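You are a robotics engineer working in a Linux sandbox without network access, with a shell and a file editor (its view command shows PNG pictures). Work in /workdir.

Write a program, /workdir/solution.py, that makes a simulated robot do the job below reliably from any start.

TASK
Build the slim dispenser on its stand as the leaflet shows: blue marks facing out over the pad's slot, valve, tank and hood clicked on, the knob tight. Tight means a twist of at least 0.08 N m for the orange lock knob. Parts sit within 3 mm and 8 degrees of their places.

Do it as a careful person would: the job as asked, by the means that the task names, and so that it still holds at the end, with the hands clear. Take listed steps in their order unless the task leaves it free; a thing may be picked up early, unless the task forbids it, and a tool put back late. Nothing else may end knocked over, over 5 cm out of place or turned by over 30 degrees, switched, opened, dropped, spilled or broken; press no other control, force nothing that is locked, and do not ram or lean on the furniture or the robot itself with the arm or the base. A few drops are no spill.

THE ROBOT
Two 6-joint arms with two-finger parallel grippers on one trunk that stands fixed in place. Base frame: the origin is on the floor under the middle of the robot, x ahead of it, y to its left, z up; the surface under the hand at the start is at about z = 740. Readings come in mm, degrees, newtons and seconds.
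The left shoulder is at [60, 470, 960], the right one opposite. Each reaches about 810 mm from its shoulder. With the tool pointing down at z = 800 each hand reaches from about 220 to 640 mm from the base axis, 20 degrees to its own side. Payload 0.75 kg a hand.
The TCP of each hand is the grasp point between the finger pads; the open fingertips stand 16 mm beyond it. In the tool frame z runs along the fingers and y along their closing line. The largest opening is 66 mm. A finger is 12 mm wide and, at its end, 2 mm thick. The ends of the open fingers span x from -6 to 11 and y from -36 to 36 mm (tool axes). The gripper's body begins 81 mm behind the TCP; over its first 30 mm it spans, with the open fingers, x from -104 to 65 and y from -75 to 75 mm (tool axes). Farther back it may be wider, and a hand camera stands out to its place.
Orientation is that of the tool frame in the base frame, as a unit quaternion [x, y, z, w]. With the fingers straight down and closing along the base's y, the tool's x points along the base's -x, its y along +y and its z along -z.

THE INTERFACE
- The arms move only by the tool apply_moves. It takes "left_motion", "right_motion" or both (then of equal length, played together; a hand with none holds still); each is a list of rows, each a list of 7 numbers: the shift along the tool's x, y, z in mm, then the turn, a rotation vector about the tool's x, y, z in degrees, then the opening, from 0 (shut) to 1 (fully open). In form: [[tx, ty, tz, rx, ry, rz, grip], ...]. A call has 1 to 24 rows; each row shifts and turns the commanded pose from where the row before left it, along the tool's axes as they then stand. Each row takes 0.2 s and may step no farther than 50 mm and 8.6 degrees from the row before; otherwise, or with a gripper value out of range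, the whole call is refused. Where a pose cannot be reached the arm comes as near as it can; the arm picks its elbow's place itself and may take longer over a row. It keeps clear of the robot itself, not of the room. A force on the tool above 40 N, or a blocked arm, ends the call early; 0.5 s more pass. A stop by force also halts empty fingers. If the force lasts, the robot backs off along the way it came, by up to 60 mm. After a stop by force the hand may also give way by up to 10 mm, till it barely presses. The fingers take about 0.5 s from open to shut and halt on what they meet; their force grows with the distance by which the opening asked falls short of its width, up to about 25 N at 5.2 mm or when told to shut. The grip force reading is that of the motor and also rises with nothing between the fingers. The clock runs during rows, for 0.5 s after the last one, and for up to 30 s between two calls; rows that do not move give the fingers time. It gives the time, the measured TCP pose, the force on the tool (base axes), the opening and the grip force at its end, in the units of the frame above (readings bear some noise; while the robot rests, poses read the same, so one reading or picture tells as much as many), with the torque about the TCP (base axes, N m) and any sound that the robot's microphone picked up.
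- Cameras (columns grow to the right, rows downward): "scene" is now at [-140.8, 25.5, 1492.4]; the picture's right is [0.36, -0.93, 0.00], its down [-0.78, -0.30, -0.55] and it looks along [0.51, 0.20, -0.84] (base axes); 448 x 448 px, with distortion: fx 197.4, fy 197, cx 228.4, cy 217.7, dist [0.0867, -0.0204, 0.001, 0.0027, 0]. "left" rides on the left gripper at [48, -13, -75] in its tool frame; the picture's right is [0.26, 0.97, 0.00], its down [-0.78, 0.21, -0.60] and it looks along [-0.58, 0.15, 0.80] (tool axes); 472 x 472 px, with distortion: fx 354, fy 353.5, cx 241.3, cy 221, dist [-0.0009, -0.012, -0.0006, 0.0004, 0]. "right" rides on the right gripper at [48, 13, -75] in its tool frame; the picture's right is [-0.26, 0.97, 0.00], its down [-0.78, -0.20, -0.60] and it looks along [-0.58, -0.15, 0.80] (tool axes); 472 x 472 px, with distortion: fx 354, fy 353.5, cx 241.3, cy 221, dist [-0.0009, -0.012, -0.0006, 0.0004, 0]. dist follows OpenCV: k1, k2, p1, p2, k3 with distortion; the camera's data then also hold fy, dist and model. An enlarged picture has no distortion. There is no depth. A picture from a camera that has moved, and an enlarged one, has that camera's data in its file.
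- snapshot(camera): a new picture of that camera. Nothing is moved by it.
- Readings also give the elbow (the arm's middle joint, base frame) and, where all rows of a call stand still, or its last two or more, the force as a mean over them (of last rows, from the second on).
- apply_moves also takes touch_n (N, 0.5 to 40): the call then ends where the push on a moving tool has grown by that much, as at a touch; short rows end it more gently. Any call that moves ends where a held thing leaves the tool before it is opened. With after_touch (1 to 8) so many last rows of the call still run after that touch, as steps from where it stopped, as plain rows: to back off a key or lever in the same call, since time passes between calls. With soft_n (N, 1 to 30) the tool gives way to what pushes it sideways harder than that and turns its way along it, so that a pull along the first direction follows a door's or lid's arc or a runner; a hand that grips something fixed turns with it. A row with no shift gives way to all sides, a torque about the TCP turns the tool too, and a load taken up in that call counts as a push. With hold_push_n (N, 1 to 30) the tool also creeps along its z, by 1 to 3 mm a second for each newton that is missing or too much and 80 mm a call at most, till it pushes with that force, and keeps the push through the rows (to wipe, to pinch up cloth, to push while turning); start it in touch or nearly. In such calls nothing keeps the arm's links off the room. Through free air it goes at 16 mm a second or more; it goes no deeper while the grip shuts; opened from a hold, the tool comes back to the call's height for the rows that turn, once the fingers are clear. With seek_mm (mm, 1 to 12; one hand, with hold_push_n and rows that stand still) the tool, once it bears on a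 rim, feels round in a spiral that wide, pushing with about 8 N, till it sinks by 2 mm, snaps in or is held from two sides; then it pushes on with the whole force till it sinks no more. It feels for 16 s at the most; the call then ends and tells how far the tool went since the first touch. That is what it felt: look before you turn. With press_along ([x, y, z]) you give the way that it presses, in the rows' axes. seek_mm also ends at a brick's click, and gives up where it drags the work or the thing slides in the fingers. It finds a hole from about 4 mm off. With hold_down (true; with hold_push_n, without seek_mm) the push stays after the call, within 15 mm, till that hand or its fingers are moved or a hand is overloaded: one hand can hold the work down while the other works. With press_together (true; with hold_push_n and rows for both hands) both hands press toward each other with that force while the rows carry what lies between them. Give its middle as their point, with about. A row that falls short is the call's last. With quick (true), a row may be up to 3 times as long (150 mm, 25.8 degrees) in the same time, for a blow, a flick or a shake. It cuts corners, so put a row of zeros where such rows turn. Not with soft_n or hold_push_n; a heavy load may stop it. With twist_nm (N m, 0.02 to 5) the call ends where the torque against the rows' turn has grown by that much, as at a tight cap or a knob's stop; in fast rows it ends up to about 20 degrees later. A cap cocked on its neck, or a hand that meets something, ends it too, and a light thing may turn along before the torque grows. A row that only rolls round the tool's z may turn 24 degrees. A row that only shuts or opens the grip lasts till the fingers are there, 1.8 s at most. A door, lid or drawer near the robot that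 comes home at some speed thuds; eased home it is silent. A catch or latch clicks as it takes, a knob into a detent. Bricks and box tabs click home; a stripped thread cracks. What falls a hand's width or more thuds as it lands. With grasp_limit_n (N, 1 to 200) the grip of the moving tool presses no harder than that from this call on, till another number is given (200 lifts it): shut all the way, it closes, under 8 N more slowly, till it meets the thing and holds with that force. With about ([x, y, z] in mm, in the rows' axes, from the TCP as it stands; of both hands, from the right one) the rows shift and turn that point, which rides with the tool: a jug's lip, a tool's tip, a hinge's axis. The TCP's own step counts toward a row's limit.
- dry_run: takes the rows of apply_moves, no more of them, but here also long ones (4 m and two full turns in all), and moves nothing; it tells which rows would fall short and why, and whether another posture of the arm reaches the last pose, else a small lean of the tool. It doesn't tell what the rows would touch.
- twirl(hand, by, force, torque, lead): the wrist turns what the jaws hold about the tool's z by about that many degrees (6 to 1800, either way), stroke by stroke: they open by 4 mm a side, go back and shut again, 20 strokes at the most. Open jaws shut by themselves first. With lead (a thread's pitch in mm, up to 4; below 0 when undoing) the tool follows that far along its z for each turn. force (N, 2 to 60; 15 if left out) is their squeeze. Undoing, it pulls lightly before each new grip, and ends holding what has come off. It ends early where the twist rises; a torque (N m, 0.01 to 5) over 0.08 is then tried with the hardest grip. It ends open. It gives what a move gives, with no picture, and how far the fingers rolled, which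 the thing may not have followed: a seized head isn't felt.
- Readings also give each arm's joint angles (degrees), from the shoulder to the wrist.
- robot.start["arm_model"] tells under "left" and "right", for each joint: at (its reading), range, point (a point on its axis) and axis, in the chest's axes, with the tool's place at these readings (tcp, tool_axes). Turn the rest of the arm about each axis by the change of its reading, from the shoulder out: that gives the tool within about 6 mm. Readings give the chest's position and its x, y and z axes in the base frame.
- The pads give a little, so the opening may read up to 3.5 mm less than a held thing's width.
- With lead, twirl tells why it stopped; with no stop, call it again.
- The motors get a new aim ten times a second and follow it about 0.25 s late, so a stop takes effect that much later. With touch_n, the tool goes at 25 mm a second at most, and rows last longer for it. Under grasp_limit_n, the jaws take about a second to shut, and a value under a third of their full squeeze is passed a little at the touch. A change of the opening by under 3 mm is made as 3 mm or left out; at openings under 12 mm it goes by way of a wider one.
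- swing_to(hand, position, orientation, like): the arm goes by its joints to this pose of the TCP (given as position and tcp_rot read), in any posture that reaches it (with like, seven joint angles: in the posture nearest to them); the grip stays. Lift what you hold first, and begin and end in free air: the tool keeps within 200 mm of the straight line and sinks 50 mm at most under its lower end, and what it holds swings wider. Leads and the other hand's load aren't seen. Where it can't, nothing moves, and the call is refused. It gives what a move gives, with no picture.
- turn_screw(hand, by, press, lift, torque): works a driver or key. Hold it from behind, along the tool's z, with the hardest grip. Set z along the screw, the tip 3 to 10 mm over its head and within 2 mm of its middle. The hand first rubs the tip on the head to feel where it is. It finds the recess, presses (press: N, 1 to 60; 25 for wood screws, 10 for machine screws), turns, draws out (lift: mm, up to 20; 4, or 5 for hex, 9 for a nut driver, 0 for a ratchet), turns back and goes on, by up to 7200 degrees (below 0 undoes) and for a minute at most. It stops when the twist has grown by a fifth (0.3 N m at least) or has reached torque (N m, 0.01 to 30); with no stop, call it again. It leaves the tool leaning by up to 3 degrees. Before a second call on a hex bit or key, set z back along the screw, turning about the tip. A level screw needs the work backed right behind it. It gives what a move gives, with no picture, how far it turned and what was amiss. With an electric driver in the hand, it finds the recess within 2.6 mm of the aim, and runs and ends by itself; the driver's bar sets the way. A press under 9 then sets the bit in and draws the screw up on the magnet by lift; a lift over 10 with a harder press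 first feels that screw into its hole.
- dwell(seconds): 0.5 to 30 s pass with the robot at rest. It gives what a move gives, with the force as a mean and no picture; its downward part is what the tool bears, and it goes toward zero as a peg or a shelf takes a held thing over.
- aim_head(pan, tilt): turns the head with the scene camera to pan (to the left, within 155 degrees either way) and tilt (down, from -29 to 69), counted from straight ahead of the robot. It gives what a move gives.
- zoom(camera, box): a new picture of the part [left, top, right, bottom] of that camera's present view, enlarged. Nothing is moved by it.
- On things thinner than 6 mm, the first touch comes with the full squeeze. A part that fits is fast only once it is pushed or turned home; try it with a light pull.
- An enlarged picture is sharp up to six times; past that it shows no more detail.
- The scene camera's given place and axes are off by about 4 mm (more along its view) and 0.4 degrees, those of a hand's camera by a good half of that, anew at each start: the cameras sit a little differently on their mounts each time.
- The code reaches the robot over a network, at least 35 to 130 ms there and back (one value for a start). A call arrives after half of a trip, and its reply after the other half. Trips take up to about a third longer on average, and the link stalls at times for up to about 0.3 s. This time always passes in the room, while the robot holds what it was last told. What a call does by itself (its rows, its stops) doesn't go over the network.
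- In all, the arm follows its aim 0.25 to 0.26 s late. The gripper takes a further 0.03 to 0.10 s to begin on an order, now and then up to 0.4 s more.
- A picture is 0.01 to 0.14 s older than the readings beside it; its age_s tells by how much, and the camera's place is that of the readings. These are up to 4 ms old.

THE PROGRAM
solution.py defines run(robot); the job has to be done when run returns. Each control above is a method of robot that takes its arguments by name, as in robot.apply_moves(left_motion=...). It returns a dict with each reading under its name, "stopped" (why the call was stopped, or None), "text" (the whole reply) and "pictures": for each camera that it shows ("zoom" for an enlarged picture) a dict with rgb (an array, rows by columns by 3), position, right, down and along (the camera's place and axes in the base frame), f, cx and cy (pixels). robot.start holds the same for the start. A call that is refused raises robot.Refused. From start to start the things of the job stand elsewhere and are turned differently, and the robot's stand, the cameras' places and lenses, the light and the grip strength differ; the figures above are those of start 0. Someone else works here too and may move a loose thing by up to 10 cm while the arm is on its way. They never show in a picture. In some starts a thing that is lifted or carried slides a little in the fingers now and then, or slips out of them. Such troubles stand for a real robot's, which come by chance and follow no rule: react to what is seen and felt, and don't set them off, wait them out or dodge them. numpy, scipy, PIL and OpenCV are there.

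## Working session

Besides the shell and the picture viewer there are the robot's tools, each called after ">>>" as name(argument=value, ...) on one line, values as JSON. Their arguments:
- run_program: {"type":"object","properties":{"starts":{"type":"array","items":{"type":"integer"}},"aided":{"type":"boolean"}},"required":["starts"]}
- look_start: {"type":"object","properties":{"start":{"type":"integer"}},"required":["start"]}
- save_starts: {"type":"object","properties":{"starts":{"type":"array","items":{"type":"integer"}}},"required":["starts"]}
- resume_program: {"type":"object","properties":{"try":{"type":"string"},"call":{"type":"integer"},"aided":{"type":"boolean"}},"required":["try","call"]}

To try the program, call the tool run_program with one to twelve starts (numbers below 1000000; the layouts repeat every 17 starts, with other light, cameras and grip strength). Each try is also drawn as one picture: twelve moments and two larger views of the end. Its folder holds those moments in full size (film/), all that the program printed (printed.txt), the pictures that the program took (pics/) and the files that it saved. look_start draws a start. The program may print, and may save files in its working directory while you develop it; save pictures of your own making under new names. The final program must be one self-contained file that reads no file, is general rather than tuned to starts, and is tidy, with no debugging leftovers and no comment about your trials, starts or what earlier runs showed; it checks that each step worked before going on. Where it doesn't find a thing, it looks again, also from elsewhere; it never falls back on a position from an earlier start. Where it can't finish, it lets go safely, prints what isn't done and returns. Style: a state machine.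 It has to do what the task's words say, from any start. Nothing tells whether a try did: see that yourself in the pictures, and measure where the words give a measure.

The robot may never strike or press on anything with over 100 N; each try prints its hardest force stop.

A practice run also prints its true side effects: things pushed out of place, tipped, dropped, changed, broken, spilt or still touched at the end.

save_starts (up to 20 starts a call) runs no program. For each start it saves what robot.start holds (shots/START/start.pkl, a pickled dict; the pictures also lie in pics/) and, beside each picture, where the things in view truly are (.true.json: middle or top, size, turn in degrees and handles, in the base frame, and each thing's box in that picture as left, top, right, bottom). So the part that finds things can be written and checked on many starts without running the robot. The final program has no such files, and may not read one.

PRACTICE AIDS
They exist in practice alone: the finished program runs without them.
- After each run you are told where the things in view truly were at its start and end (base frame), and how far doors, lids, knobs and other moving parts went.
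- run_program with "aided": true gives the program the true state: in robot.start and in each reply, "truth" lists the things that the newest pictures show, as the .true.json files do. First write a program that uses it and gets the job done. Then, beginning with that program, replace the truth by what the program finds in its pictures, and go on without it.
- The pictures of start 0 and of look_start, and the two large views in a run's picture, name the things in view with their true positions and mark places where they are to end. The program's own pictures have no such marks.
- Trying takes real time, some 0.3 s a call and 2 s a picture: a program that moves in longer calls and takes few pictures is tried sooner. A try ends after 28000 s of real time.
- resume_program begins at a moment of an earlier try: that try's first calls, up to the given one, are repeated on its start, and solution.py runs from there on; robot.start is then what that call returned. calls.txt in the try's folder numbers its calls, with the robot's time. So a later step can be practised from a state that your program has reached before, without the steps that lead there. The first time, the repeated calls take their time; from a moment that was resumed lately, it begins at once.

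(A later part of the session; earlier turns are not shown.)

```bash
cd /workdir && cat src/a_geom.py src/b_things.py
```

```text
from functools import lru_cache
from itertools import product, takewhile

import cv2
import numpy as np
from scipy.spatial.transform import Rotation

# --------------------------------------------------------------------------- poses

UP = np.array([0.0, 0.0, 1.0])


def unit(v):
    v = np.asarray(v, float)
    return v / max(np.linalg.norm(v), 1e-12)


def turn(vector):
    """Rotation matrix of a rotation vector in degrees."""
    return cv2.Rodrigues(np.radians(np.asarray(vector, float)))[0]


def turns_about(axis, degrees):
    """Rotation matrices about one axis for an array of angles."""
    K, a = np.cross(np.eye(3), axis), np.radians(degrees)[..., None, None]
    return np.eye(3) + np.sin(a) * K + (1 - np.cos(a)) * (K @ K)


def turn_of(matrix):
    """Rotation vector in degrees of a rotation matrix or pose."""
    return Rotation.from_matrix(matrix[:3, :3]).as_rotvec(degrees=True)


def pose(position=(0, 0, 0), rotation=None):
    T = np.eye(4)
    T[:3, 3] = position
    if rotation is not None:
        T[:3, :3] = rotation
    return T


def spin(x=0.0, y=0.0, z=0.0):
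    return pose(rotation=turn([x, y, z]))


def shift(x=0.0, y=0.0, z=0.0):
    return pose((x, y, z))


def inv(T):
    return pose(-T[:3, :3].T @ T[:3, 3], T[:3, :3].T)


def apply(T, points):
    return np.asarray(points, float) @ T[:3, :3].T + T[:3, 3]


def angle(a, b):
    return np.degrees(np.arccos(np.clip(unit(a) @ unit(b), -1, 1)))


def align(a, b):
    """Shortest rotation that takes direction a to direction b."""
    axis = np.cross(unit(a), unit(b))
    if np.linalg.norm(axis) < 1e-9:
        axis = np.cross(a, (0.31, 0.87, 0.38))
    return turn(unit(axis) * angle(a, b))


def turned_about(T, point, rotation):
    return pose(point) @ pose(rotation=rotation) @ pose(-np.asarray(point)) @ T


def heading(v):
    return np.degrees(np.arctan2(v[..., 1], v[..., 0]))


def wrap(degrees, period=360.0):
    return (degrees + period / 2) % period - period / 2


def blend(A, B, share):
    return pose(A[:3, 3] + share * (B[:3, 3] - A[:3, 3]), A[:3, :3] @ turn(share * turn_of(inv(A) @ B)))


def gap(A, B):
    """Distance in mm and in degrees between two poses."""
    return np.linalg.norm(A[:3, 3] - B[:3, 3]), np.linalg.norm(turn_of(inv(A) @ B))


# --------------------------------------------------------------------------- shapes

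def lathe(profile, paint, at=(0, 0), sides=32):
    """Skin of revolution; the profile of (radius, z) runs up the outside and inward over the top."""
    a = np.arange(sides) * 2 * np.pi / sides
    rings = [np.c_[at[0] + max(r, 0.01) * np.cos(a), at[1] + max(r, 0.01) * np.sin(a), np.full(sides, z)]
             for r, z in profile]
    return np.array(rings), paint


def prism(profile, paint, at=(0, 0)):
    """Skin of rectangles; the profile holds (half length in x, half length in y, z)."""
    corners = np.array([[1, 1], [-1, 1], [-1, -1], [1, -1]])
    rings = [np.c_[corners * np.maximum([hx, hy], 0.01) + at, np.full(4, z)] for hx, hy, z in profile]
    return np.array(rings), paint


def block(hx, hy, z0, z1, paint, at=(0, 0)):
    return prism([(0, 0, z0), (hx, hy, z0), (hx, hy, z1), (0, 0, z1)], paint, at)


def pillow(hx, hy, z0, z1, r, paint):
    """A block with its edges rounded to the radius r."""
    arc = np.radians(np.linspace(0, 90, 6))
    a = (arc + np.radians([[0], [90], [180], [270]])).ravel()
    core = np.repeat([[1, 1], [-1, 1], [-1, -1], [1, -1]], len(arc), axis=0) * (hx - r, hy - r)
    levels = [(np.sin(b), z0 + r - r * np.cos(b)) for b in arc] + [(np.cos(b), z1 - r + r * np.sin(b)) for b in arc]
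    rings = [np.c_[core + max(r * out, 0.01) * np.c_[np.cos(a), np.sin(a)], np.full(len(a), z)] for out, z in levels]
    return np.array([rings[0] * (0.001, 0.001, 1), *rings, rings[-1] * (0.001, 0.001, 1)]), paint


def moved(skin, T):
    return apply(T, skin[0]), skin[1]


class Shape:
    """Quad mesh with its creases. The rim of an open skin counts as a crease, so a flat skin is a printed mark."""

    def __init__(self, skins):
        quads, paints, ends, sides, rims = [], [], [], [], []
        for rings, paint in skins:
            k, n = rings.shape[:2]
            ahead = np.roll(rings, -1, axis=1)
            face = len(paints) + np.arange((k - 1) * n).reshape(k - 1, n)
            quads.append(np.stack([rings[:-1], ahead[:-1], ahead[1:], rings[1:]], 2).reshape(-1, 4, 3))
            paints += [paint] * face.size
            ends += [np.stack([rings, ahead], 2).reshape(-1, 2, 3), np.stack([rings[:-1], rings[1:]], 2).reshape(-1, 2, 3)]
            sides += [np.stack([np.r_[face[:1], face], np.r_[face, face[-1:]]], 2).reshape(-1, 2),
                      np.stack([np.roll(face, 1, axis=1), face], 2).reshape(-1, 2)]
            rims += [np.repeat(np.isin(np.arange(k), (0, k - 1)), n), np.zeros(face.size, bool)]
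        self.quads, self.paints = np.concatenate(quads), np.array(paints)
        normals = np.cross(self.quads[:, 2] - self.quads[:, 0], self.quads[:, 3] - self.quads[:, 1])
        self.areas = np.linalg.norm(normals, axis=1) / 2
        self.normals = normals / np.maximum(2 * self.areas, 1e-12)[:, None]
        self.middles = self.quads.mean(1)
        self.ends, self.sides = np.concatenate(ends), np.concatenate(sides)
        bend = np.einsum('ij,ij->i', self.normals[self.sides[:, 0]], self.normals[self.sides[:, 1]])
        self.crease = (bend < 0.93) | np.concatenate(rims)
        self.usable = np.linalg.norm(self.ends[:, 1] - self.ends[:, 0], axis=1) > 0.1
        self.points = self.quads.reshape(-1, 3)
        self.low, self.high = self.points.min(0), self.points.max(0)
        self.middle = (self.low + self.high) / 2
        self.radius = np.linalg.norm(self.points - self.middle, axis=1).max()

    def facing(self, eye):
        return np.einsum('ij,ij->i', self.normals, eye - self.middles) > 0

    def hides(self, eye, points, slack=0.6):
        """Which points lie behind this shape as seen from the eye (all in the shape's frame)."""
        front = self.facing(eye) & (self.areas > 0.01)
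        q, normals = self.quads[front] - eye, self.normals[front]
        rays = points - eye
        length = np.linalg.norm(rays, axis=1)
        rays = (rays / length[:, None]).astype(np.float32)
        inside = np.ones((len(points), len(q)), bool)
        for i in range(4):
            inside &= rays @ np.cross(q[:, i], q[:, (i + 1) % 4]).astype(np.float32).T <= 1e-4
        row, col = np.nonzero(inside)
        slope = np.minimum(np.einsum('ij,ij->i', rays[row], normals[col]), -1e-6)
        depth = np.einsum('ij,ij->i', q[col, 0], normals[col]) / slope
        hidden = np.zeros(len(points), bool)
        hidden[row[(depth > 0) & (depth < length[row] - np.minimum(slack / np.sqrt(-slope), 5 * slack))]] = True
        return hidden

    def edge_samples(self, eye, spacing):
        """Edge numbers and shares along them for the creases and outlines that face the eye."""
        front = self.facing(eye)[self.sides]
        outline = front[:, 0] != front[:, 1]
        edges = np.nonzero(self.usable & (outline | (self.crease & front.any(1))))[0]
        a, b = self.ends[edges, 0] - eye, self.ends[edges, 1] - eye
        seen = np.linalg.norm(np.cross(a, b), axis=1) / np.linalg.norm(a + b, axis=1) * 2
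        marks = np.r_[0, np.cumsum(seen)]
        along = np.arange(spacing / 2, marks[-1], spacing)
        index = np.searchsorted(marks, along) - 1
        return edges[index], (along - marks[index]) / seen[index]

    def on_edges(self, edges, shares):
        a, b = self.ends[edges, 0], self.ends[edges, 1]
        return a + shares[:, None] * (b - a), (b - a) / np.linalg.norm(b - a, axis=1)[:, None]

    def face_samples(self, eye, count):
        """Points spread over the faces that the eye sees, with their paints."""
        rays = eye - self.middles
        weight = self.areas * np.maximum(np.einsum('ij,ij->i', self.normals, rays), 0)
        marks = np.cumsum(weight)
        k = np.arange(count)
        face = np.searchsorted(marks, (k + 0.5) / count * marks[-1])
        s, t = (0.1 + 0.8 * (k * 0.7549 % 1))[:, None], (0.1 + 0.8 * (k * 0.5698 % 1))[:, None]
        q = self.quads[face]
        points = (1 - t) * ((1 - s) * q[:, 0] + s * q[:, 1]) + t * ((1 - s) * q[:, 3] + s * q[:, 2])
        keep = ~self.hides(eye, points, 0.02)
        return points[keep], self.paints[face[keep]]


class Solid:
    """A box or an upright cylinder that the hands have to keep clear of."""

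    def __init__(self, half, z0, z1, at=(0, 0), placed=np.eye(4)):
        self.round = np.isscalar(half)
        self.half = np.r_[np.ones(2) * half, (z1 - z0) / 2]
        self.placed = placed @ shift(at[0], at[1], (z0 + z1) / 2)
        self.radius = np.linalg.norm(self.half)

    def distance(self, T, points):
        """Signed distances from the points to this solid of a thing at the pose T."""
        T = T @ self.placed
        local = np.abs((points - T[:3, 3]) @ T[:3, :3])
        if self.round:
            local = np.c_[np.hypot(local[:, 0], local[:, 1]), local[:, 2]]
        over = local - self.half[self.round:]
        return np.linalg.norm(np.maximum(over, 0), axis=1) + np.minimum(over.max(1), 0)

    def surface(self, spacing):
        axes = [np.linspace(-h, h, int(2 * h / spacing) + 2) for h in self.half]
        grid = np.stack(np.meshgrid(*axes), -1).reshape(-1, 3)
        grid = grid[(np.abs(grid) > self.half - 1e-6).any(1)]
        if self.round:
            grid[:, :2] *= np.minimum(self.half[0] / np.maximum(np.hypot(grid[:, 0], grid[:, 1]), 1e-6), 1)[:, None]
        return apply(self.placed, grid)


# --------------------------------------------------------------------------- the things of the job

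TABLE = 740.0


class Kind:
    """What a thing looks like and the room it takes. `turns` lists the turns about z that leave it the same
    (None: all of them) and `tilts` the ways it can come to lie: the first `usual` ones are the likeliest, and it may
    be put down in those that `steady` numbers. `seat` is its place in the stand's frame."""

    def __init__(self, skins, solids, turns=(0,), tilts=((0, 0),), usual=1, steady=(), main=None, seat=np.eye(4)):
        self.skins, self.shape, self.solids, self.turns, self.seat = skins, Shape(skins), solids, turns, seat
        self.usual, self.main = usual, main or skins[0][1]
        self.rests = [self.resting(tilt) for tilt in tilts]
        self.steady = [self.rests[i] for i in steady]
        self.surface = np.concatenate([solid.surface(8.0) for solid in solids])

    def resting(self, tilt):
        """Its pose over the point beneath its middle, when it lies on a level top with that tilt."""
        T = spin(*tilt)
        return shift(*-apply(T, self.shape.middle)[:2], -apply(T, self.shape.points)[:, 2].min()) @ T


def dot(radius, z, paint, at=(0, 0)):
    return lathe([(radius, z + 0.05), (0, z + 0.05)], paint, at, 16)


def on_front(skin, x, z):
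    """Moves a flat mark onto the face that looks along -x."""
    return moved(skin, shift(x - 0.05, 0, z) @ spin(y=-90))


STAND = Kind(
    [prism([(55, 50, 0), (55, 50, 3.8), (0, 0, 3.8)], 'steel', (5, 0)),
     prism([(10.3, 21.6, 3.8), (10.3, 21.6, 30)], 'steel', (22.5, 0)),
     block(40.4, 28, 30, 36, 'dark', (-7.6, 0)),
     prism([(29.7, 24.75, 36), (29.7, 24.75, 42), (27.7, 22.75, 45), (26.55, 21.6, 45), (26.55, 21.6, 36)], 'dark'),
     lathe([(12, 36), (12, 50), (7.5, 50), (6, 48.4), (6, 30)], 'dark'),
     prism([(6.5, 21.6, 36), (6.5, 21.6, 52), (5, 20.1, 52), (3.4, 19.4, 40.8), (3.4, 19.4, 36)], 'dark', (-41.6, 0))]
    + [dot(4, 3.8, 'steel', (5 + x, y)) for x in (-45, 45) for y in (-40, 40)],
    [Solid((55, 50), 0, 4, (5, 0)), Solid((11, 22), 4, 30, (22.5, 0)), Solid((40.5, 28), 30, 36, (-7.5, 0)),
     Solid((30, 25), 36, 45), Solid(12, 36, 50), Solid((6.5, 21.6), 36, 52, (-41.6, 0))], main='dark')

RACK = Kind(
    [block(25, 75, 0, 34, 'brown'), dot(3.8, 34.3, 'steel', (18, -68)), dot(3.8, 34.3, 'steel', (-18, 68))]
    + [dot(6.2, 34, 'dark', (0, y)) for y in (-50, 0, 50)],
    [Solid((25, 75), 0, 34)], turns=(0, 180))

HOLDER = Kind(
    [block(20, 35, 0, 4, 'brown'), block(11.5, 27, 4, 20.6, 'brown')],
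    [Solid((20, 35), 0, 4), Solid((11.5, 27), 0, 21)], turns=(0, 180))

PANEL = shift(-21.5, 0, 134.5) @ spin(y=-60)
LEAFLET = Kind(
    [moved(prism([(150, 210, 0), (0, 0, 0)], 'white'), PANEL)],
    [Solid((151, 210), -5, 0, placed=PANEL), Solid((97, 210), 0, 4)])

NOZZLE = Kind(
    [lathe([(0, 0), (2, 0), (5.15, 5.6), (5.15, 29), (12, 29), (12, 40), (7.4, 40), (5.9, 38.6), (5.9, 31.8), (0, 31.8)], 'white')],
    [Solid(5.2, 0, 29), Solid(12, 29, 40)], turns=None, tilts=((0, 0), (0, 73.7), (0, 180)), steady=(1,), seat=shift(z=22))

PUMP = Kind(
    [lathe([(0, 0), (3.6, 0), (5.15, 2), (5.15, 8), (14.1, 8), (14.1, 24), (13.5, 24), (13.5, 36), (7.4, 36), (5.9, 34.6),
            (5.9, 27.5), (0, 27.5)], 'blue')],
    [Solid(5.2, 0, 8), Solid(14, 8, 36)], turns=None, tilts=((0, 0), (0, 90), (0, 180)), steady=(1,), seat=shift(z=54))

VALVE = Kind(
    [lathe([(0, 0), (3.6, 0), (5.15, 2), (5.15, 8), (11, 8), (11, 18), (10, 19), (0, 19)], 'red'), dot(3.9, 19, 'dark')],
    [Solid(5.2, 0, 8), Solid(11, 8, 19)], turns=None, tilts=((0, 0), (0, 47), (0, 90), (0, 180)), steady=(1,), seat=shift(z=82.3))

TANK = Kind(
    [prism([(33, 28, 66), (33, 28, 142), (29.5, 24.4, 142), (29.5, 24.4, 148), (0, 0, 148)], 'white'),
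     prism([(0, 0, 63), (29.9, 24.9, 63), (29.9, 24.9, 0), (33, 28, 0), (33, 28, 66)], 'dark'),
     lathe([(21.1, 148), (21.1, 152.1), (17.9, 152.1), (16.5, 150.7), (16.5, 148.1)], 'white'),
     on_front(prism([(71, 15.5, 0), (0, 0, 0)], 'blue'), -33, 71)],
    [Solid((33, 28), 63, 142), Solid((29.5, 24.5), 142, 148), Solid(21, 148, 152)]
    + [Solid((1.5, 28), 0, 63, (x, 0)) for x in (-31.5, 31.5)] + [Solid((33, 1.5), 0, 63, (0, y)) for y in (-26.5, 26.5)],
    tilts=((90, 0), (-90, 0), (0, 0), (0, 90), (0, -90), (0, 180)), usual=2, steady=(0, 1, 2), seat=shift(z=36))

PAD = Kind(
    [pillow(6.9, 23, 17, 63, 3.1, 'grey'), block(2.8, 18.5, 0, 17, 'grey'), on_front(dot(12.1, 0, 'blue'), -6.9, 46.3)],
    [Solid((7, 23), 17, 63), Solid((3, 18.5), 0, 17)], tilts=((0, 90), (0, -90), (90, 0), (-90, 0), (0, 180)), steady=(0, 1), seat=shift(-41.6, 0, 36))

STRAINER = Kind(
    [lathe([(0, 0), (13, 0), (15.1, 2), (15.1, 26.2), (20.3, 26.2), (20.3, 37), (12.9, 37), (12.9, 3), (0, 3)], 'yellow')],
    [Solid(15.1, 0, 26), Solid(20.4, 26, 37)], turns=None, tilts=((0, 0), (0, 78), (0, 180)), steady=(0, 1), seat=shift(z=160.6))

HOOD = Kind(
    [prism([(0, 0, 21), (30, 25, 21), (30, 25, 0), (32.95, 27.9, 0), (32.95, 27.9, 24), (0, 0, 24)], 'dark'),
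     lathe([(3.05, 24), (3.05, 32.7), (2, 34), (0, 34)], 'steel', sides=16)],
    [Solid((33, 28), 0, 24), Solid(3, 24, 34)], turns=(0, 180), tilts=((0, 0), (159, 0), (0, 162), (90, 0), (0, 90)), steady=(0, 4), seat=shift(z=178))

KNOB = Kind(
    [lathe([(0, 11), (3.6, 11), (3.6, 0), (13.3, 0), (13.3, 12.4), (11.8, 14), (0, 14)], 'orange')],
    [Solid(13.3, 0, 14)], turns=None, tilts=((0, 0), (0, 90), (0, 180)), steady=(0, 1), seat=shift(z=203))

MARKS = dict(                           # points on the blue marks, which look along -x
    tank=np.array([(-33, y, z) for y in (-13, 13) for z in range(10, 140, 15)]),
    pad=np.array([(-7, y, 46 + z) for y in (-6, 0, 6) for z in (-6, 0, 6)]))
PARTS = dict(nozzle=NOZZLE, pump=PUMP, valve=VALVE, tank=TANK, pad=PAD, strainer=STRAINER, hood=HOOD, knob=KNOB)
FIXTURES = dict(stand=STAND, rack=RACK, holder=HOLDER, leaflet=LEAFLET)
STORED = dict(rack=dict(pump=shift(0, 0, 26), valve=shift(0, -50, 26)), holder=dict(pad=shift(z=4)))

NEIGHBOUR = Kind(                       # the next work place along the bench, in the stand's frame
    [moved(LEAFLET.skins[0], shift(219, 650)), block(20, 20, 0, 66, 'blue', (-20, 480)), block(70, 60, 0, 135, 'steel', (10, 650))],
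    [Solid((151, 230), -60, 5, placed=shift(219, 650) @ PANEL), Solid(22, 0, 66, (-20, 480)), Solid((110, 65), 0, 140, (-10, 650))])


def loaded(fixture):
    """A fixture together with the parts that it holds at first."""
    skins = [moved(skin, T) for name, T in STORED[fixture].items() for skin in PARTS[name].skins]
    return Kind(FIXTURES[fixture].skins + skins, FIXTURES[fixture].solids)

# --------------------------------------------------------------------------- the gripper

WIDEST = 66.0
TIP = np.array([2.9, 0.0, 16.3])        # between the fingertips, in the tool's frame
BODY = [Solid((32, 75), -125, -81), Solid((52, 26), -160, -81, (-52, 0)), Solid((33, 28), -125, -70, (33, 0)),
        Solid((36, 40), -230, -125)]


def finger_ring(width, back):
    """Corners of one finger's cross-section, so many mm behind its tip."""
    inner, outer = width / 2 - 0.08 + 0.102 * min(back, 62), width / 2 + 1.7 + 0.441 * min(back, 55)
    low, high = -2.1 - 0.36 * min(back, 75), 7.9 + 0.197 * back if back <= 55 else 30
    return [(x, y, TIP[2] - back) for x, y in ((high, outer), (low, outer), (low, inner), (high, inner))]


@lru_cache(16)
def finger_shape(width):
    """Both fingers with their cut-outs; only the edges near the tips are fit for measuring."""
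    rings = np.array([finger_ring(width, back) for back in (90, 64, 55, 42, 0, 0)])
    rings[-1] += 0.999 * (rings[-1].mean(0) - rings[-1])
    notch = np.array([(x, width / 2 - 0.13 + 0.102 * back, TIP[2] - back) for x, back in ((5.6, 37.7), (1.75, 17.7), (-5.4, 37.7))])
    notch = np.array([notch, notch + 0.999 * (notch.mean(0) - notch)])
    shape = Shape([(skin, 'dark') for one in (rings, notch) for skin in (one, (one * (1, -1, 1))[:, ::-1])])
    shape.usable &= shape.ends[:, :, 2].max(1) > -10
    return shape


@lru_cache(16)
def gripper_points(width):
    """Points all over the gripper, with the room that each of them needs."""
    rings = np.array([finger_ring(width, back) for back in (0, 4, 9, 15, 22, 30, 38, 46, 55, 64, 76)])
    finger = np.r_[rings, (rings + np.roll(rings, 1, axis=1)) / 2].reshape(-1, 3)
    points = np.concatenate([finger, finger * (1, -1, 1)] + [solid.surface(18.0) for solid in BODY])
    return points, np.minimum(0.5 + 0.1 * (TIP[2] - points[:, 2]), 9.0)


def leaning(tip, azimuth, lean):
    """Tool pose with the fingertips at a point; it leans from straight down toward the azimuth, camera underneath."""
    return pose(tip, turn([0, 0, azimuth]) @ turn([0, -lean, 0]) @ np.diag([-1.0, 1.0, -1.0])) @ pose(-TIP)


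def backed(T, mm):
    return T @ shift(z=-mm)


def raised(T, mm):
    return shift(z=mm) @ T
```

```bash
cd /workdir && cat src/c_vision.py
```

```text
# --------------------------------------------------------------------------- pictures

PAINTS = dict(                          # ranges of hue, saturation and value
    blue=((203, 236), (0.36, 2), (0.15, 2)), brown=((10, 29), (0.3, 0.72), (0.05, 0.52)),
    dark=((-99, 999), (-1, 0.48), (-1, 0.5)), grey=((-99, 999), (-1, 0.24), (0.26, 0.82)),
    sheen=((-99, 999), (-1, 0.2), (-1, 0.66)), steel=((-99, 999), (-1, 0.23), (0.2, 2)), white=((-99, 999), (-1, 0.25), (0.45, 2)),
    orange=((10, 31), (0.64, 2), (0.33, 2)), red=((-12, 10), (0.55, 2), (0.15, 2)),
    yellow=((32, 60), (0.65, 2), (0.15, 2)), wood=((28, 47), (0.22, 0.66), (0.3, 2)))
SHRINK = 3                              # coarse searches run on a picture this many times smaller


def agreement(hsv, paint, slack=0.0):
    """How well colours agree with a paint, from 0 to 1. Slack allows for deep shade, coloured light and glare."""
    low, high = np.array(PAINTS[paint], np.float32).T
    inside = np.minimum(hsv - low + np.float32([8, 0.15, 0.3]) * slack, high - hsv + np.float32([8, 0.15, 0]) * slack)
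    glare = np.maximum(agreement(hsv, 'sheen'), 0.6 * slack * agreement(hsv, 'steel')) if paint == 'dark' else 0
    return np.maximum(np.clip(inside / np.float32([4, 0.08, 0.08]) + 0.5, 0, 1).min(-1), glare)


class Fixed:
    def __init__(self, T):
        self.pose = T


class View:
    """One picture without distortion; `frame.pose` tells where its camera is."""

    def __init__(self, picture, frame=None):
        self.rgb = np.ascontiguousarray(picture['rgb'])
        self.f, self.centre = float(picture['f']), np.array([picture['cx'], picture['cy']], float)
        self.size = np.array(self.rgb.shape[1::-1])
        self.frame = frame or Fixed(camera_of(picture))
        self.soft = cv2.GaussianBlur(self.rgb.astype(np.float32), (0, 0), 0.8)
        self.hsv = cv2.cvtColor(self.soft / 255, cv2.COLOR_RGB2HSV)
        self.hsv[..., 0] = wrap(self.hsv[..., 0] - 120) + 120
        self.maps = {}

    @property
    def camera(self):
        return self.frame.pose

    @property
    def eye(self):
        return self.camera[:3, 3]

    def project(self, points):
        local = apply(inv(self.camera), points)
        depth = np.maximum(local[..., 2], 1.0)
        return self.centre + self.f * local[..., :2] / depth[..., None], depth

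    def ray(self, uv):
        aside = (np.asarray(uv) - self.centre) / self.f
        ray = aside @ self.camera[:3, :2].T + self.camera[:3, 2]
        return ray / np.linalg.norm(ray, axis=-1, keepdims=True)

    def at_height(self, uv, z):
        ray = self.ray(uv)
        return self.eye + ray * (z - self.eye[2]) / np.minimum(ray[..., 2:], -0.01)

    def within(self, uv, margin=3):
        return ((uv > margin) & (uv < self.size - 1 - margin)).all(-1)

    def paint(self, name):
        if name not in self.maps:
            self.maps[name] = agreement(self.hsv, name)
        return self.maps[name]

    def colours(self, uv):
        u, v = uv.round().astype(int).T
        return self.hsv[v, u]

    def coarse(self, name):
        """A shrunken map with a blank border, of a paint or of the edges across one of eight directions."""
        if ('coarse', name) not in self.maps:
            found = self.edge_maps() if name not in PAINTS else {name: shrunk(self.paint(name))}
            self.maps.update({('coarse', key): np.pad(m, 200) for key, m in found.items()})
        return self.maps['coarse', name]

    def edge_maps(self):
        small = shrunk(np.sqrt(self.soft + 4) * 16)
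        gx, gy = cv2.Sobel(small, cv2.CV_32F, 1, 0) / 8, cv2.Sobel(small, cv2.CV_32F, 0, 1) / 8
        best = (gx ** 2 + gy ** 2).argmax(2)[..., None]
        gx, gy = np.take_along_axis(gx, best, 2)[..., 0], np.take_along_axis(gy, best, 2)[..., 0]
        power, way = gx ** 2 + gy ** 2, np.arctan2(gy, gx)
        power = power / (power + 4.0 ** 2)
        return {k: cv2.GaussianBlur(power * (np.cos(way - k * np.pi / 8) ** 6 - 0.22), (0, 0), 0.8) for k in range(8)}


def blocked(eye, points, blockers):
    """Which points lie behind any of the blockers, given as pairs of shape and pose."""
    hidden = np.zeros(len(points), bool)
    for shape, T in blockers:
        source, local = apply(inv(T), eye), apply(inv(T), points)
        rays = local - source
        share = np.clip(rays @ (shape.middle - source) / (rays ** 2).sum(1), 0, 1)
        near = ~hidden & (np.linalg.norm(source + share[:, None] * rays - shape.middle, axis=1) < shape.radius)
        if near.any():
            hidden[near] = shape.hides(source, local[near])
    return hidden


def shrunk(image):
    rows, columns = np.array(image.shape[:2]) // SHRINK
    return cv2.resize(image[:rows * SHRINK, :columns * SHRINK], (columns, rows), interpolation=cv2.INTER_AREA)


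def camera_of(picture):
    u, _, vt = np.linalg.svd(np.c_[picture['right'], picture['down'], picture['along']])
    return pose(picture['position'], u @ vt)


def joined(tiles):
    """One picture out of several enlarged parts of the same view."""
    f = np.mean([t['f'] for t in tiles])
    corners = np.array([[(0 - t['cx'], 0 - t['cy']), np.array(t['rgb'].shape[1::-1]) - (t['cx'], t['cy'])] for t in tiles])
    corners = corners * f / np.array([t['f'] for t in tiles])[:, None, None]
    low, high = corners[:, 0].min(0), corners[:, 1].max(0)
    rgb = np.zeros((*(high - low).astype(int)[::-1], 3), np.uint8)
    for tile, corner in zip(tiles, corners[:, 0]):
        cv2.warpAffine(tile['rgb'], np.c_[np.eye(2) * f / tile['f'], corner - low], rgb.shape[1::-1], rgb,
                       cv2.INTER_LINEAR, cv2.BORDER_TRANSPARENT)
    return dict(tiles[0], rgb=rgb, f=f, cx=-low[0], cy=-low[1])


# --------------------------------------------------------------------------- fitting shapes to pictures

class Trace:
    """The visible edges of a shape in one view, with the picture's edges found near them."""

    def __init__(self, view, shape, T, blockers=(), spacing=5.0, margin=3):
        eye = apply(inv(T), view.eye)
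        depth = np.linalg.norm(eye - shape.middle)
        self.edges, self.shares = shape.edge_samples(eye, max(spacing * depth / view.f, shape.radius / 45))
        points, ways = shape.on_edges(self.edges, self.shares)
        own = ~shape.hides(eye, points)
        keep = own & view.within(view.project(apply(T, points))[0], margin)
        keep[keep] = ~blocked(view.eye, apply(T, points[keep]), blockers)
        self.share_seen = keep.sum() / max(own.sum(), 1)
        self.view, self.points, self.ways = view, points[keep], ways[keep]
        self.edges, self.shares = self.edges[keep], self.shares[keep]
        self.place(T)

    def place(self, T):
        self.uv = self.view.project(apply(T, self.points))[0]
        along = self.view.project(apply(T, self.points + 0.1 * self.ways))[0] - self.uv
        self.along = along / np.maximum(np.linalg.norm(along, axis=1), 1e-9)[:, None]
        self.across = self.along[:, ::-1] * (1, -1)

    def search(self, reach, keep=4):
        """Finds the strongest steps in colour across each edge, up to `reach` pixels from it."""
        steps = np.arange(-reach - 2, reach + 3, dtype=float)
        grid = self.uv[:, None] + steps[None, :, None] * self.across[:, None]
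        profile = sum(cv2.remap(self.view.soft, (grid + t * self.along[:, None]).astype(np.float32), None,
                                cv2.INTER_LINEAR, borderMode=cv2.BORDER_REPLICATE) for t in (-3, -1.5, 0, 1.5, 3)) / 5
        slope = np.linalg.norm(profile[:, 2:] - profile[:, :-2], axis=2) / 2
        left, mid, right = slope[:, :-2], slope[:, 1:-1], slope[:, 2:]
        peaks = np.where((mid >= left) & (mid > right), mid, 0) * 8 / np.sqrt(profile[:, 2:-2].mean(2) + 4)
        best = np.argsort(-peaks, axis=1)[:, :keep]
        fine = (left - right) / np.minimum(2 * (left - 2 * mid + right), -1e-6)
        self.offsets = steps[2:-2][best] + np.clip(np.take_along_axis(fine, best, 1), -0.5, 0.5)
        height = np.take_along_axis(peaks, best, 1)
        self.strength = height ** 2 / (height ** 2 + 3.0 ** 2) * np.sqrt(height / np.maximum(height[:, :1], 1e-6))

    def errors(self, points, scale):
        """Signed distances in pixels from the projected points to the likeliest found edges, and their weights."""
        moved_by = np.einsum('ij,ij->i', self.view.project(points)[0] - self.uv, self.across)
        errors = self.offsets - moved_by[:, None]
        weights = self.strength / (1 + (errors / scale) ** 2) ** 2
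        best = weights.argmax(1)[:, None]
        return np.take_along_axis(errors, best, 1)[:, 0], np.take_along_axis(weights, best, 1)[:, 0]

    def slopes(self, points, pivot):
        """Change of those distances per mm of shift and per degree of turn about the pivot."""
        camera = self.view.camera
        local = apply(inv(camera), points)
        g = np.c_[self.across, -np.einsum('ij,ij->i', self.across, local[:, :2]) / local[:, 2]]
        g = (g * self.view.f / local[:, 2:]) @ camera[:3, :3].T
        return np.c_[g, np.radians(np.cross(points - pivot, g))]


def painted(view, shape, T, blockers, count=80):
    """Pixels that should show the shape's faces, with their paints."""
    points, paints = shape.face_samples(apply(inv(T), view.eye), count)
    points = apply(T, points)
    keep = ~blocked(view.eye, points, blockers)
    return view.project(points[keep])[0], paints[keep]


def change(shape, A, B):
    """Shift of the shape's middle and turn about it, from pose A to pose B."""
    return np.r_[apply(B, shape.middle) - apply(A, shape.middle), turn_of(B @ inv(A))]


def changed(shape, T, step):
    return pose(step[:3]) @ turned_about(T, apply(T, shape.middle), turn(step[3:]))


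class Fit:
    """A shape's pose fitted to the edges in a view, starting at T. `cover` is the covariance of its change from
    the prior pose. `weight` and `pull` hold what the picture alone says, as a quadratic about the result."""

    def __init__(self, view, shape, T, cover, prior=None, blockers=(), reaches=(10, 6, 4, 2)):
        prior = T if prior is None else prior
        stiffness = np.linalg.inv(cover + np.eye(6) * 1e-6)
        self.pose, self.score, self.likeness, self.share_seen = T, 0.0, 0.0, 0.0
        self.edges = self.paint = 0.0
        per_mm = view.f / view.project(apply(T, shape.middle))[1]
        for i, reach in enumerate(reaches):
            if i % 2 == 0:
                trace = Trace(view, shape, T, blockers)
            if len(trace.points) < 12:
                return
            trace.place(T)
            trace.search(reach)
            for scale in (0.8, 0.6, 0.4, 0.4):
                points = apply(T, trace.points)
                errors, weights = trace.errors(points, max(reach * scale, 0.25 * per_mm, 1.0))
                J = trace.slopes(points, apply(T, shape.middle))
                weights = weights / ((0.6 * reach) ** 2 + (0.3 * per_mm) ** 2)
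                self.weight, pull = J.T @ (J * weights[:, None]), J.T @ (errors * weights)
                step = np.linalg.solve(stiffness + self.weight, pull - stiffness @ change(shape, prior, T))
                T, self.pull = changed(shape, T, step), pull - self.weight @ step
        self.pose, self.share_seen = T, trace.share_seen
        self.edges = float(trace.errors(apply(T, trace.points), max(2.0, 0.45 * per_mm))[1].mean())
        spots, paints = painted(view, shape, T, blockers)
        inside = view.within(spots, 0)
        colours, paints = view.colours(spots[inside]), paints[inside]
        strict, self.paint = (sum(agreement(colours[paints == paint], paint, slack).sum() for paint in set(paints))
                              / max(len(paints), 1) for slack in (0.0, 1.0))
        self.score = self.edges * min(1.0, strict + 0.2)
        self.likeness = self.edges * min(1.0, self.paint + 0.4)


def slide(view, shape, T, reach_mm, blockers=(), count=3):
    """Slides the shape's edges and paints over the picture. Returns the best scores, each with the ray on which
    the shape's middle then lies."""
    uv, depth = view.project(apply(T, shape.middle))
    reach = int(min(reach_mm * view.f / depth / SHRINK, 60)) + 1
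    trace = Trace(view, shape, T, blockers, 6.0, -reach * SHRINK // 2)
    spots, paints = painted(view, shape, T, blockers, 50)
    if len(trace.points) < 10 or not len(spots):
        return []
    ways = np.round(np.arctan2(trace.across[:, 1], trace.across[:, 0]) / np.pi * 8).astype(int) % 8
    score = np.zeros((2 * reach + 1,) * 2, np.float32)
    for places, names, weight in ((trace.uv, ways, 1.0), (spots, paints, 0.5)):
        corners = np.round(np.clip(places + 0.5, -300, view.size + 300) / SHRINK - 0.5).astype(int) + 200 - reach
        for (u, v), name in zip(corners, names):
            score += view.coarse(name)[v:v + 2 * reach + 1, u:u + 2 * reach + 1] * (weight / len(names))
    found = []
    for _ in range(count):
        v, u = np.unravel_index(score.argmax(), score.shape)
        found.append((float(score[v, u]) * trace.share_seen ** 0.3, view.ray(uv + (np.array([u, v]) - reach) * SHRINK)))
        score[max(v - 3, 0):v + 4, max(u - 3, 0):u + 4] = -1
    return found


def blobs(view, paint, size, height, allowed, blockers, count):
    """Places at that height where a patch of the paint, about that many mm across, stands out."""
    depth = np.linalg.norm(view.at_height(view.size / 2, height) - view.eye)
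    sigma = 0.3 * size * view.f / depth / SHRINK
    small = view.paint(paint).copy()
    for shape, T in blockers:
        for quad in view.project(apply(T, shape.quads))[0]:
            cv2.fillConvexPoly(small, quad.round().astype(np.int32), 0)
    small = shrunk(small)

    def beneath(where):
        return view.at_height((np.argwhere(where)[:, ::-1] + 0.5) * SHRINK, height)

    small[small > 0] *= allowed(beneath(small > 0))
    strength = cv2.GaussianBlur(small, (0, 0), sigma) - 0.6 * cv2.GaussianBlur(small, (0, 0), 2.5 * sigma)
    peaks = (strength > 0.06) & (strength == cv2.dilate(strength, np.ones((2 * int(sigma) + 3,) * 2)))
    return beneath(peaks)[np.argsort(-strength[peaks])[:count]]


def table_outline(view):
    """The outline of the bench's top in the base frame's x and y."""
    wood = cv2.morphologyEx(shrunk(view.paint('wood')), cv2.MORPH_OPEN, np.ones((5, 5))) > 0.7
    _, labels, sizes, _ = cv2.connectedComponentsWithStats(wood.astype(np.uint8))
    large = 1 + np.nonzero(sizes[1:, cv2.CC_STAT_AREA] > 0.03 * wood.sum())[0]
    corners = cv2.convexHull(np.argwhere(np.isin(labels, large))[:, ::-1].astype(np.int32))[:, 0]
    return view.at_height((corners + 0.5) * SHRINK, TABLE)[:, :2]


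def lying_cover(mm=15.0, degrees=8.0):
    return np.diag([mm, mm, 0.3, 0.1, 0.1, degrees]) ** 2


def best_placed(view, shape, starts, reach_mm, blockers, reaches=(7, 5, 3, 2)):
    """The best fit of a shape that keeps its height and tilt, out of several rough poses."""
    trials = []
    for T in starts:
        middle = apply(T, shape.middle)
        trials += [(score, pose(view.eye + ray * (middle[2] - view.eye[2]) / ray[2] - middle) @ T)
                   for score, ray in slide(view, shape, T, reach_mm, blockers, 2)]
    trials.sort(key=lambda trial: -trial[0])
    fits = [Fit(view, shape, T, lying_cover(), blockers=blockers, reaches=reaches) for _, T in trials[:6]]
    return max(fits, key=merit, default=None)


def merit(fit):
    return fit.score * min(1.0, 0.4 + fit.share_seen)


def propped(view, shape, T, blockers):
    """The best fit near a level pose, for a thing that lies with one end on something else."""
    def grounded(T):
        sight = apply(T, shape.middle) - view.eye
        return pose(sight * (TABLE - apply(T, shape.points)[:, 2].min()) / sight[2]) @ T

    def refit(T, cover):
        return Fit(view, shape, grounded(T), cover, blockers=blockers, reaches=(12, 9, 6, 4, 2, 2))

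    starts = [changed(shape, T, np.array([0, 0, 0, x, y, z])) for x, y, z in product((-7, 7), (-7, 7), (-10, 0, 10))]
    return refit(max((refit(start, spread(12.0, 8.0)) for start in starts), key=merit).pose, np.diag([2, 2, 0.5, 3, 3, 3]) ** 2)


def hunt(view, kind, rests, allowed, blockers):
    """Fits for a thing that lies somewhere on the table in one of the given ways, the best first."""
    shape, fits = kind.shape, []
    main = shape.paints == kind.main
    heart = np.average(shape.middles[main], axis=0, weights=shape.areas[main])
    size = np.median(np.ptp(shape.quads[main].reshape(-1, 3), axis=0))
    for rest in rests:
        span = 360 if abs(rest[2, 2]) < 0.99 else 360 // len(kind.turns) if kind.turns else 1
        turned = [spin(z=yaw) @ rest for yaw in range(0, span, 12)]
        for place in blobs(view, kind.main, size, TABLE + apply(rest, heart)[2], allowed, blockers, 6):
            fits.append(best_placed(view, shape, [pose(place - apply(T, heart)) @ T for T in turned], 10 + size / 2, blockers))
    return sorted((fit for fit in fits if fit and allowed(apply(fit.pose, shape.middle))), key=merit, reverse=True)
```

```bash
cd /workdir && cat src/d_kin.py src/e_arm.py src/f_belief.py
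```

```text
# --------------------------------------------------------------------------- arm kinematics

TURNING = [0, 1, 3, 4, 5, 6]        # the joints that move, out of the seven that are read


class Chain:
    """Six turning joints with a ball wrist, in the base frame."""

    def __init__(self, model, chest):
        self.at = np.array(model['at'], float)[TURNING]
        self.limits = np.array(model['range'], float)[TURNING]
        self.points = apply(chest, np.array(model['point'], float)[TURNING])
        self.axes = np.array([unit(chest[:3, :3] @ a) for a in np.array(model['axis'], float)[TURNING]])
        u, _, vt = np.linalg.svd(np.array(model['tool_axes'], float).T)
        self.home = chest @ pose(model['tcp'], u @ vt)
        self.shoulder, elbow, wrist = self.points[1], self.points[2], self.points[4]
        self.upper, self.lower = np.linalg.norm(elbow - self.shoulder), np.linalg.norm(wrist - elbow)
        self.wrist = apply(inv(self.home), wrist)
        self.bend = angle(elbow - self.shoulder, wrist - elbow)
        self.rise = 90 - angle(elbow - self.shoulder, UP)
        self.azimuth = heading(wrist - self.shoulder)
        self.forearm = np.c_[self.axes[3], self.axes[2], np.cross(self.axes[3], self.axes[2])]
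        self.outward = np.sign(self.axes[3] @ (wrist - elbow))

    def links(self, q):
        """How each link has moved from its place in the model."""
        T, moves = np.eye(4), []
        for point, axis, change in zip(self.points, self.axes, q - self.at):
            R = turn(axis * change)
            T = T @ pose(point - R @ point, R)
            moves.append(T)
        return moves

    def tool(self, q):
        return self.links(q)[-1] @ self.home

    def jacobian(self, q):
        """Shift (mm) and turn (degrees) of the tool per degree of each joint."""
        moves = self.links(q)
        tcp = (moves[-1] @ self.home)[:3, 3]
        axes = np.array([T[:3, :3] @ a for T, a in zip(moves, self.axes)])
        points = np.array([apply(T, p) for T, p in zip(moves, self.points)])
        return np.r_[np.radians(np.cross(axes, tcp - points)).T, axes.T]

    def solve(self, T):
        """Joint angles for one pose or many, elbow up and wrist bent down; NaN where a pose lies out of reach."""
        R = T[..., :3, :3]
        reach = R @ self.wrist + T[..., :3, 3] - self.shoulder
        far = np.linalg.norm(reach, axis=-1)
        far = np.where((120 < far) & (far < self.upper + self.lower - 0.5), far, np.nan)
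        bend = np.degrees(np.arccos((far ** 2 - self.upper ** 2 - self.lower ** 2) / (2 * self.upper * self.lower)))
        rise = np.degrees(np.arcsin(reach[..., 2] / far)
                          + np.arccos((far ** 2 + self.upper ** 2 - self.lower ** 2) / (2 * far * self.upper)))
        waist = wrap(heading(reach) - self.azimuth) * np.sign(self.axes[0, 2])
        shoulder, elbow = self.rise - rise, bend - self.bend
        arm = turns_about(self.axes[0], waist) @ turns_about(self.axes[1], shoulder + elbow)
        along, out, side = np.moveaxis((R[..., None, :, 2] @ arm @ self.forearm)[..., 0, :] * self.outward, -1, 0)
        roll = np.degrees(np.arctan2(out, -side)) - self.at[3]
        pitch = np.degrees(np.arccos(np.clip(along, -1, 1))) - self.at[4]
        bent = arm @ turns_about(self.axes[3], roll) @ turns_about(self.axes[4], pitch)
        x, turned = self.home[:3, 0], (R[..., None, :, 0] @ bent)[..., 0, :]
        twist = wrap(self.at[5] + np.degrees(np.arctan2(turned @ np.cross(self.axes[5], x), turned @ x))) - self.at[5]
        return self.at + np.stack([waist, shoulder, elbow, roll, pitch, twist], -1)


def chest_of(reading):
    return pose(reading['chest position'], np.array(reading['chest axes'], float).T)


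def tool_of(reading, side):
    return pose(reading[side + '_position'], Rotation.from_quat(reading[side + '_tcp_rot']).as_matrix())
# --------------------------------------------------------------------------- moving an arm

STIFFNESS = np.array([1.5, 3.8, 3.2, 0.5, 1.0, 0.3])        # N m per degree
JITTER = np.diag([0.45, 0.45, 0.45, 0.2, 0.2, 0.2]) ** 2    # the error that each move brings anew


class Setback(Exception):
    """A step did not work out; the state machine decides how to go on."""


def nudged(T, twist):
    return pose(T[:3, 3] + twist[:3], turn(twist[3:]) @ T[:3, :3])


def twist_between(A, B):
    return np.r_[B[:3, 3] - A[:3, 3], turn_of(B @ inv(A))]


def line(A, B, mm=35.0, degrees=7.0):
    far, turned = gap(A, B)
    n = int(max(1, np.ceil(far / mm), np.ceil(turned / degrees)))
    return [blend(A, B, (i + 1) / n) for i in range(n)]


class Link:
    """The robot with its newest reading. A catch snaps as it takes and pops as it lets go; both are counted."""

    def __init__(self, robot):
        self.robot, self.reading, self.snaps, self.pops = robot, robot.start, 0, 0

    def call(self, control, **arguments):
        self.reading = getattr(self.robot, control)(**arguments)
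        for row in self.reading['text'].split('\n'):
            if row.startswith('heard'):
                self.snaps, self.pops = self.snaps + row.count('snap'), self.pops + row.count('pop')
        return self.reading

    def snapshot(self, camera):
        return self.robot.snapshot(camera=camera)['pictures'][camera]

    def zoom(self, camera, box):
        return self.robot.zoom(camera=camera, box=[int(round(v)) for v in box])['pictures']['zoom']


class Arm:
    """Moves one arm in terms of its readings. Each joint trails its aim by a steady sag and by the slack of its
    friction, on the side that it last came from; both are learnt as it goes, while the tool touches nothing."""

    def __init__(self, link, side):
        self.link, self.side = link, side
        self.chain = Chain(link.robot.start['arm_model'][side], chest_of(link.robot.start))
        self.aim, self.solved = self.read, (None, None)
        self.sag, self.scale, self.ways = np.zeros(6), np.ones(6), np.zeros(6)
        self.cover = np.diag(np.r_[np.full(6, 0.4), np.full(6, 0.2)] ** 2)
        self.grip, self.touching = min(self.width / WIDEST, 1.0), False

    def reading(self, name):
        return np.array(self.link.reading[self.side + '_' + name], float)

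    @property
    def read(self):
        return tool_of(self.link.reading, self.side)

    @property
    def width(self):
        return float(self.reading('grip_width'))

    @property
    def force(self):
        return self.reading('wrist_force')

    @property
    def q(self):
        if self.solved[0] is not self.link.reading:
            q = self.chain.solve(self.read)
            self.solved = self.link.reading, self.reading('joint angles')[TURNING] if np.isnan(q).any() else q
        return self.solved[1]

    def friction(self, q):
        """Degrees by which each moving joint usually trails its aim; the shoulder's share grows with its load."""
        wrist = apply(self.chain.tool(q), self.chain.wrist) - self.chain.shoulder
        return np.array([0.26, 0.1 + 0.0015 * np.hypot(wrist[0], wrist[1]), 0.42, 0.15, 0.1, 0.15])

    def lead(self, q, ways):
        return self.sag + self.scale * self.friction(q) * ways

    def aim_for(self, q, lead):
        return nudged(self.chain.tool(q), self.chain.jacobian(q) @ lead)

    def learn(self, moved):
        J = self.chain.jacobian(self.q)
        slopes = np.c_[J, J * self.friction(self.q) * self.ways]
        self.cover += np.diag(np.r_[np.full(6, min(0.035 + 0.012 * moved, 0.4)), np.full(6, 0.01)] ** 2)
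        gain = self.cover @ slopes.T @ np.linalg.inv(slopes @ self.cover @ slopes.T + JITTER)
        step = gain @ (twist_between(self.read, self.aim) - J @ self.lead(self.q, self.ways))
        self.sag, self.scale = self.sag + step[:6], np.clip(self.scale + step[6:], 0.5, 1.8)
        self.cover -= gain @ slopes @ self.cover

    def send(self, aims, **options):
        """Plays the poses as rows. Returns why the robot ended early, or None."""
        poses = []
        for T in aims:
            poses += line(poses[-1] if poses else self.aim, T, 49.0, 8.5)
        for first in range(0, len(poses), 24):
            rows = []
            for T in poses[first:first + 24]:
                step = inv(self.aim) @ T
                rows.append([*map(float, step[:3, 3]), *map(float, turn_of(step)), float(self.grip)])
                self.aim = T
            reply = self.link.call('apply_moves', **{self.side + '_motion': rows}, **options)
            trouble = reply['stopped'] or next((l for l in reply['text'].split('\n') if 'out of reach' in l), None)
            if trouble:
                self.aim, self.sag, self.ways = self.read, np.zeros(6), np.zeros(6)
                self.cover[:6, :6] += np.eye(6) * 0.5 ** 2
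                return trouble
        return None

    def follow(self, postures, **options):
        """Takes the joints through the postures."""
        start = last = self.q
        aims = []
        for q in postures:
            self.ways = np.where(np.abs(q - last) > 0.005, np.sign(q - last), self.ways)
            aims.append(self.aim_for(q, self.lead(q, self.ways)))
            last = q
        trouble = self.send(aims, **options)
        if not trouble and not self.touching:
            self.learn(np.abs(self.q - start)[:3].sum() + 0.2 * np.abs(self.q - start)[3:].sum())
        return trouble

    def creep(self, point, step, mm):
        """Moves a point of the tool by a small step. The aim is only shifted, as that is far more exact than turning
        it; the shift is the one that works out best once each joint has taken up its slack."""
        J, band = self.chain.jacobian(self.q), self.scale * self.friction(self.q)
        effect = (lever(self.read[:3, :3] @ point) @ J)[:3] * np.array([[1], [1], [0.4]])
        doubt = (0.12 * band) ** 2 * (effect ** 2).sum(0)
        grid = np.array(list(product(np.linspace(-1, 1, 13), repeat=3)))
        best = step
        for reach in (24, 8, 2.5, 0.8, 0.2):
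            shifts = best + reach * grid
            taut = self.ways + shifts @ np.linalg.inv(J)[:, :3].T / band
            ways = np.clip(taut, -1, 1)
            miss = ((taut - ways) * band) @ effect.T - step * (1, 1, 0.4)
            chosen = np.argmin((miss ** 2).sum(1) + (ways - self.ways) ** 2 @ doubt + 1e-3 * (shifts ** 2).sum(1))
            best = shifts[chosen]
        self.ways = ways[chosen]
        rows = int(np.linalg.norm(step) / mm) + 1
        return self.send([pose(best * (i + 1) / rows) @ self.aim for i in range(rows)])

    def push(self, force, rows=4):
        """Builds up a force (N, base frame) where the tool is, by giving each joint the deflection that it takes."""
        torque = np.degrees(self.chain.jacobian(self.q)[:3].T @ force) / 1000
        self.ways, self.touching = np.clip(torque / (0.3 * STIFFNESS * self.friction(self.q)), -1, 1), True
        aim = self.aim_for(self.q, self.lead(self.q, self.ways) + torque / STIFFNESS)
        return self.send([blend(self.aim, aim, (i + 1) / rows) for i in range(rows)])

    def sweep(self, q_from, q_to, mm=35.0):
        """Postures along the straight way in joint space, a row apart."""
        probe = [self.chain.tool(q_from + s * (q_to - q_from)) for s in np.linspace(0, 1, 9)]
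        steps = np.array([gap(a, b) for a, b in zip(probe, probe[1:])]).max(0) * 8
        n = int(max(1, np.ceil(steps[0] / mm), np.ceil(steps[1] / 7.0)))
        return list(np.linspace(q_from, q_to, n + 1)[1:])

    def set_opening(self, mm, **options):
        self.grip = float(np.clip(mm / WIDEST, 0, 1))
        return self.send([self.aim], **options)


# --------------------------------------------------------------------------- what is known, and how well

def lever(arm):
    """Carries a shift and turn over to a point that lies `arm` away."""
    M = np.eye(6)
    M[:3, 3:] = np.radians(np.cross(arm, np.eye(3)))
    return M


def spread(mm, degrees):
    return np.diag(np.r_[np.ones(3) * mm, np.ones(3) * degrees] ** 2)


class Belief:
    """One Kalman filter over the errors of all frames: cameras, joints, tools and things."""

    def __init__(self):
        self.frames, self.cover = [], np.zeros((0, 0))

    def enrol(self, frame, cover):
        self.frames.append(frame)
        self.cover = np.pad(self.cover, (0, 6))
        self.cover[-6:, -6:] = cover
        return slice(len(self.cover) - 6, len(self.cover))

    def slopes(self, frame, pivot):
        """How a frame shifts and turns at the pivot with each of the errors."""
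        J = np.zeros((6, len(self.cover)))
        while isinstance(frame, Frame):
            J[:, frame.slot] = frame.slopes(pivot)
            frame = frame.parent
        return J

    def between(self, frame, other, pivot):
        J = self.slopes(frame, pivot) - self.slopes(other, pivot)
        return J, J @ self.cover @ J.T

    def absorb(self, frame, view, shape, fit):
        """Takes in a fit of the shape that belongs to the frame."""
        middle = apply(fit.pose, shape.middle)
        ray, depth = unit(middle - view.eye), np.linalg.norm(middle - view.eye)
        floor = spread(0.15, np.degrees(0.15 / shape.radius))
        floor[:3, :3] += np.outer(ray, ray) * (0.12 * depth / shape.radius) ** 2
        damping = np.linalg.inv(np.eye(6) + fit.weight @ floor)
        weight, pull = damping @ fit.weight, damping @ fit.pull
        J, cover = self.between(frame, view.frame, middle)
        gain = self.cover @ J.T @ np.linalg.inv(np.eye(6) + weight @ cover)
        seen, done = inv(view.camera) @ fit.pose, np.zeros(len(self.cover))
        for _ in range(3):
            step = gain @ (weight @ (change(shape, frame.pose, view.camera @ seen) + J @ done) + pull) - done
            for each in self.frames:
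                each.correct(step[each.slot])
            done += step
        self.cover -= gain @ weight @ J @ self.cover
        self.cover = (self.cover + self.cover.T) / 2


class Frame:
    """A pose relative to a parent (None: the base frame) whose error the belief tracks, in its own axes."""

    def __init__(self, belief, local, parent, cover):
        self.belief, self.local, self.parent = belief, local, parent
        self.slot = belief.enrol(self, cover)

    @property
    def pose(self):
        return self.local if self.parent is None else self.parent.pose @ self.local

    def slopes(self, pivot):
        T = self.pose
        return lever(pivot - T[:3, 3]) @ np.kron(np.eye(2), T[:3, :3])

    def correct(self, step):
        self.local = self.local @ pose(step[:3], turn(step[3:]))

    def loosen(self, cover, pivot):
        """Adds doubt, given in the base frame's axes about the pivot."""
        own = np.linalg.inv(self.slopes(pivot))
        self.belief.cover[self.slot, self.slot] += own @ cover @ own.T

    def fade(self, share):
        self.belief.cover[self.slot] *= share
        self.belief.cover[:, self.slot] *= share

    def hang_on(self, parent):
        """Makes the frame go along with another parent from now on."""
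        T, belief = self.pose, self.belief
        rows = np.linalg.solve(self.slopes(T[:3, 3]), belief.between(self, parent, T[:3, 3])[0])
        belief.cover[self.slot] = rows @ belief.cover
        belief.cover[:, self.slot] = belief.cover @ rows.T
        self.parent, self.local = parent, T if parent is None else inv(parent.pose) @ T


class Joints(Frame):
    """The tool as the joint readings place it, once each joint's own offset is added."""

    def __init__(self, belief, arm):
        super().__init__(belief, None, None, np.diag([1.0, 1.0, 1.5, 2.5, 2.5, 2.5]) ** 2)
        self.arm, self.offsets, self.known = arm, np.zeros(6), (None, None)

    @property
    def pose(self):
        q = self.arm.q + self.offsets
        if not np.array_equal(q, self.known[0]):
            self.known = q, self.arm.chain.tool(q)
        return self.known[1]

    def slopes(self, pivot):
        return lever(pivot - self.pose[:3, 3]) @ self.arm.chain.jacobian(self.arm.q + self.offsets)

    def correct(self, step):
        self.offsets = self.offsets + step


class Thing(Frame):
    def __init__(self, belief, name, kind):
        super().__init__(belief, np.eye(4), None, np.zeros((6, 6)))
        self.name, self.kind, self.shape, self.found = name, kind, kind.shape, False
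        self.misses = 0                 # the number of views in a row that should have shown it and did not
        self.scores = {}                # how well it last fitted in each camera
        self.marked = False             # whether its blue mark has been seen

    @property
    def middle(self):
        return apply(self.pose, self.shape.middle)

    @property
    def corners(self):
        low, high = self.shape.low, self.shape.high
        return apply(self.pose, [(x, y, z) for x in (low[0], high[0]) for y in (low[1], high[1]) for z in (low[2], high[2])])

    def put(self, T, cover, parent=None):
        """Forgets what was known and starts anew from this pose."""
        self.parent, self.local, self.found = parent, T if parent is None else inv(parent.pose) @ T, True
        self.misses = 0
        self.fade(0.0)
        self.loosen(cover, self.middle)
```

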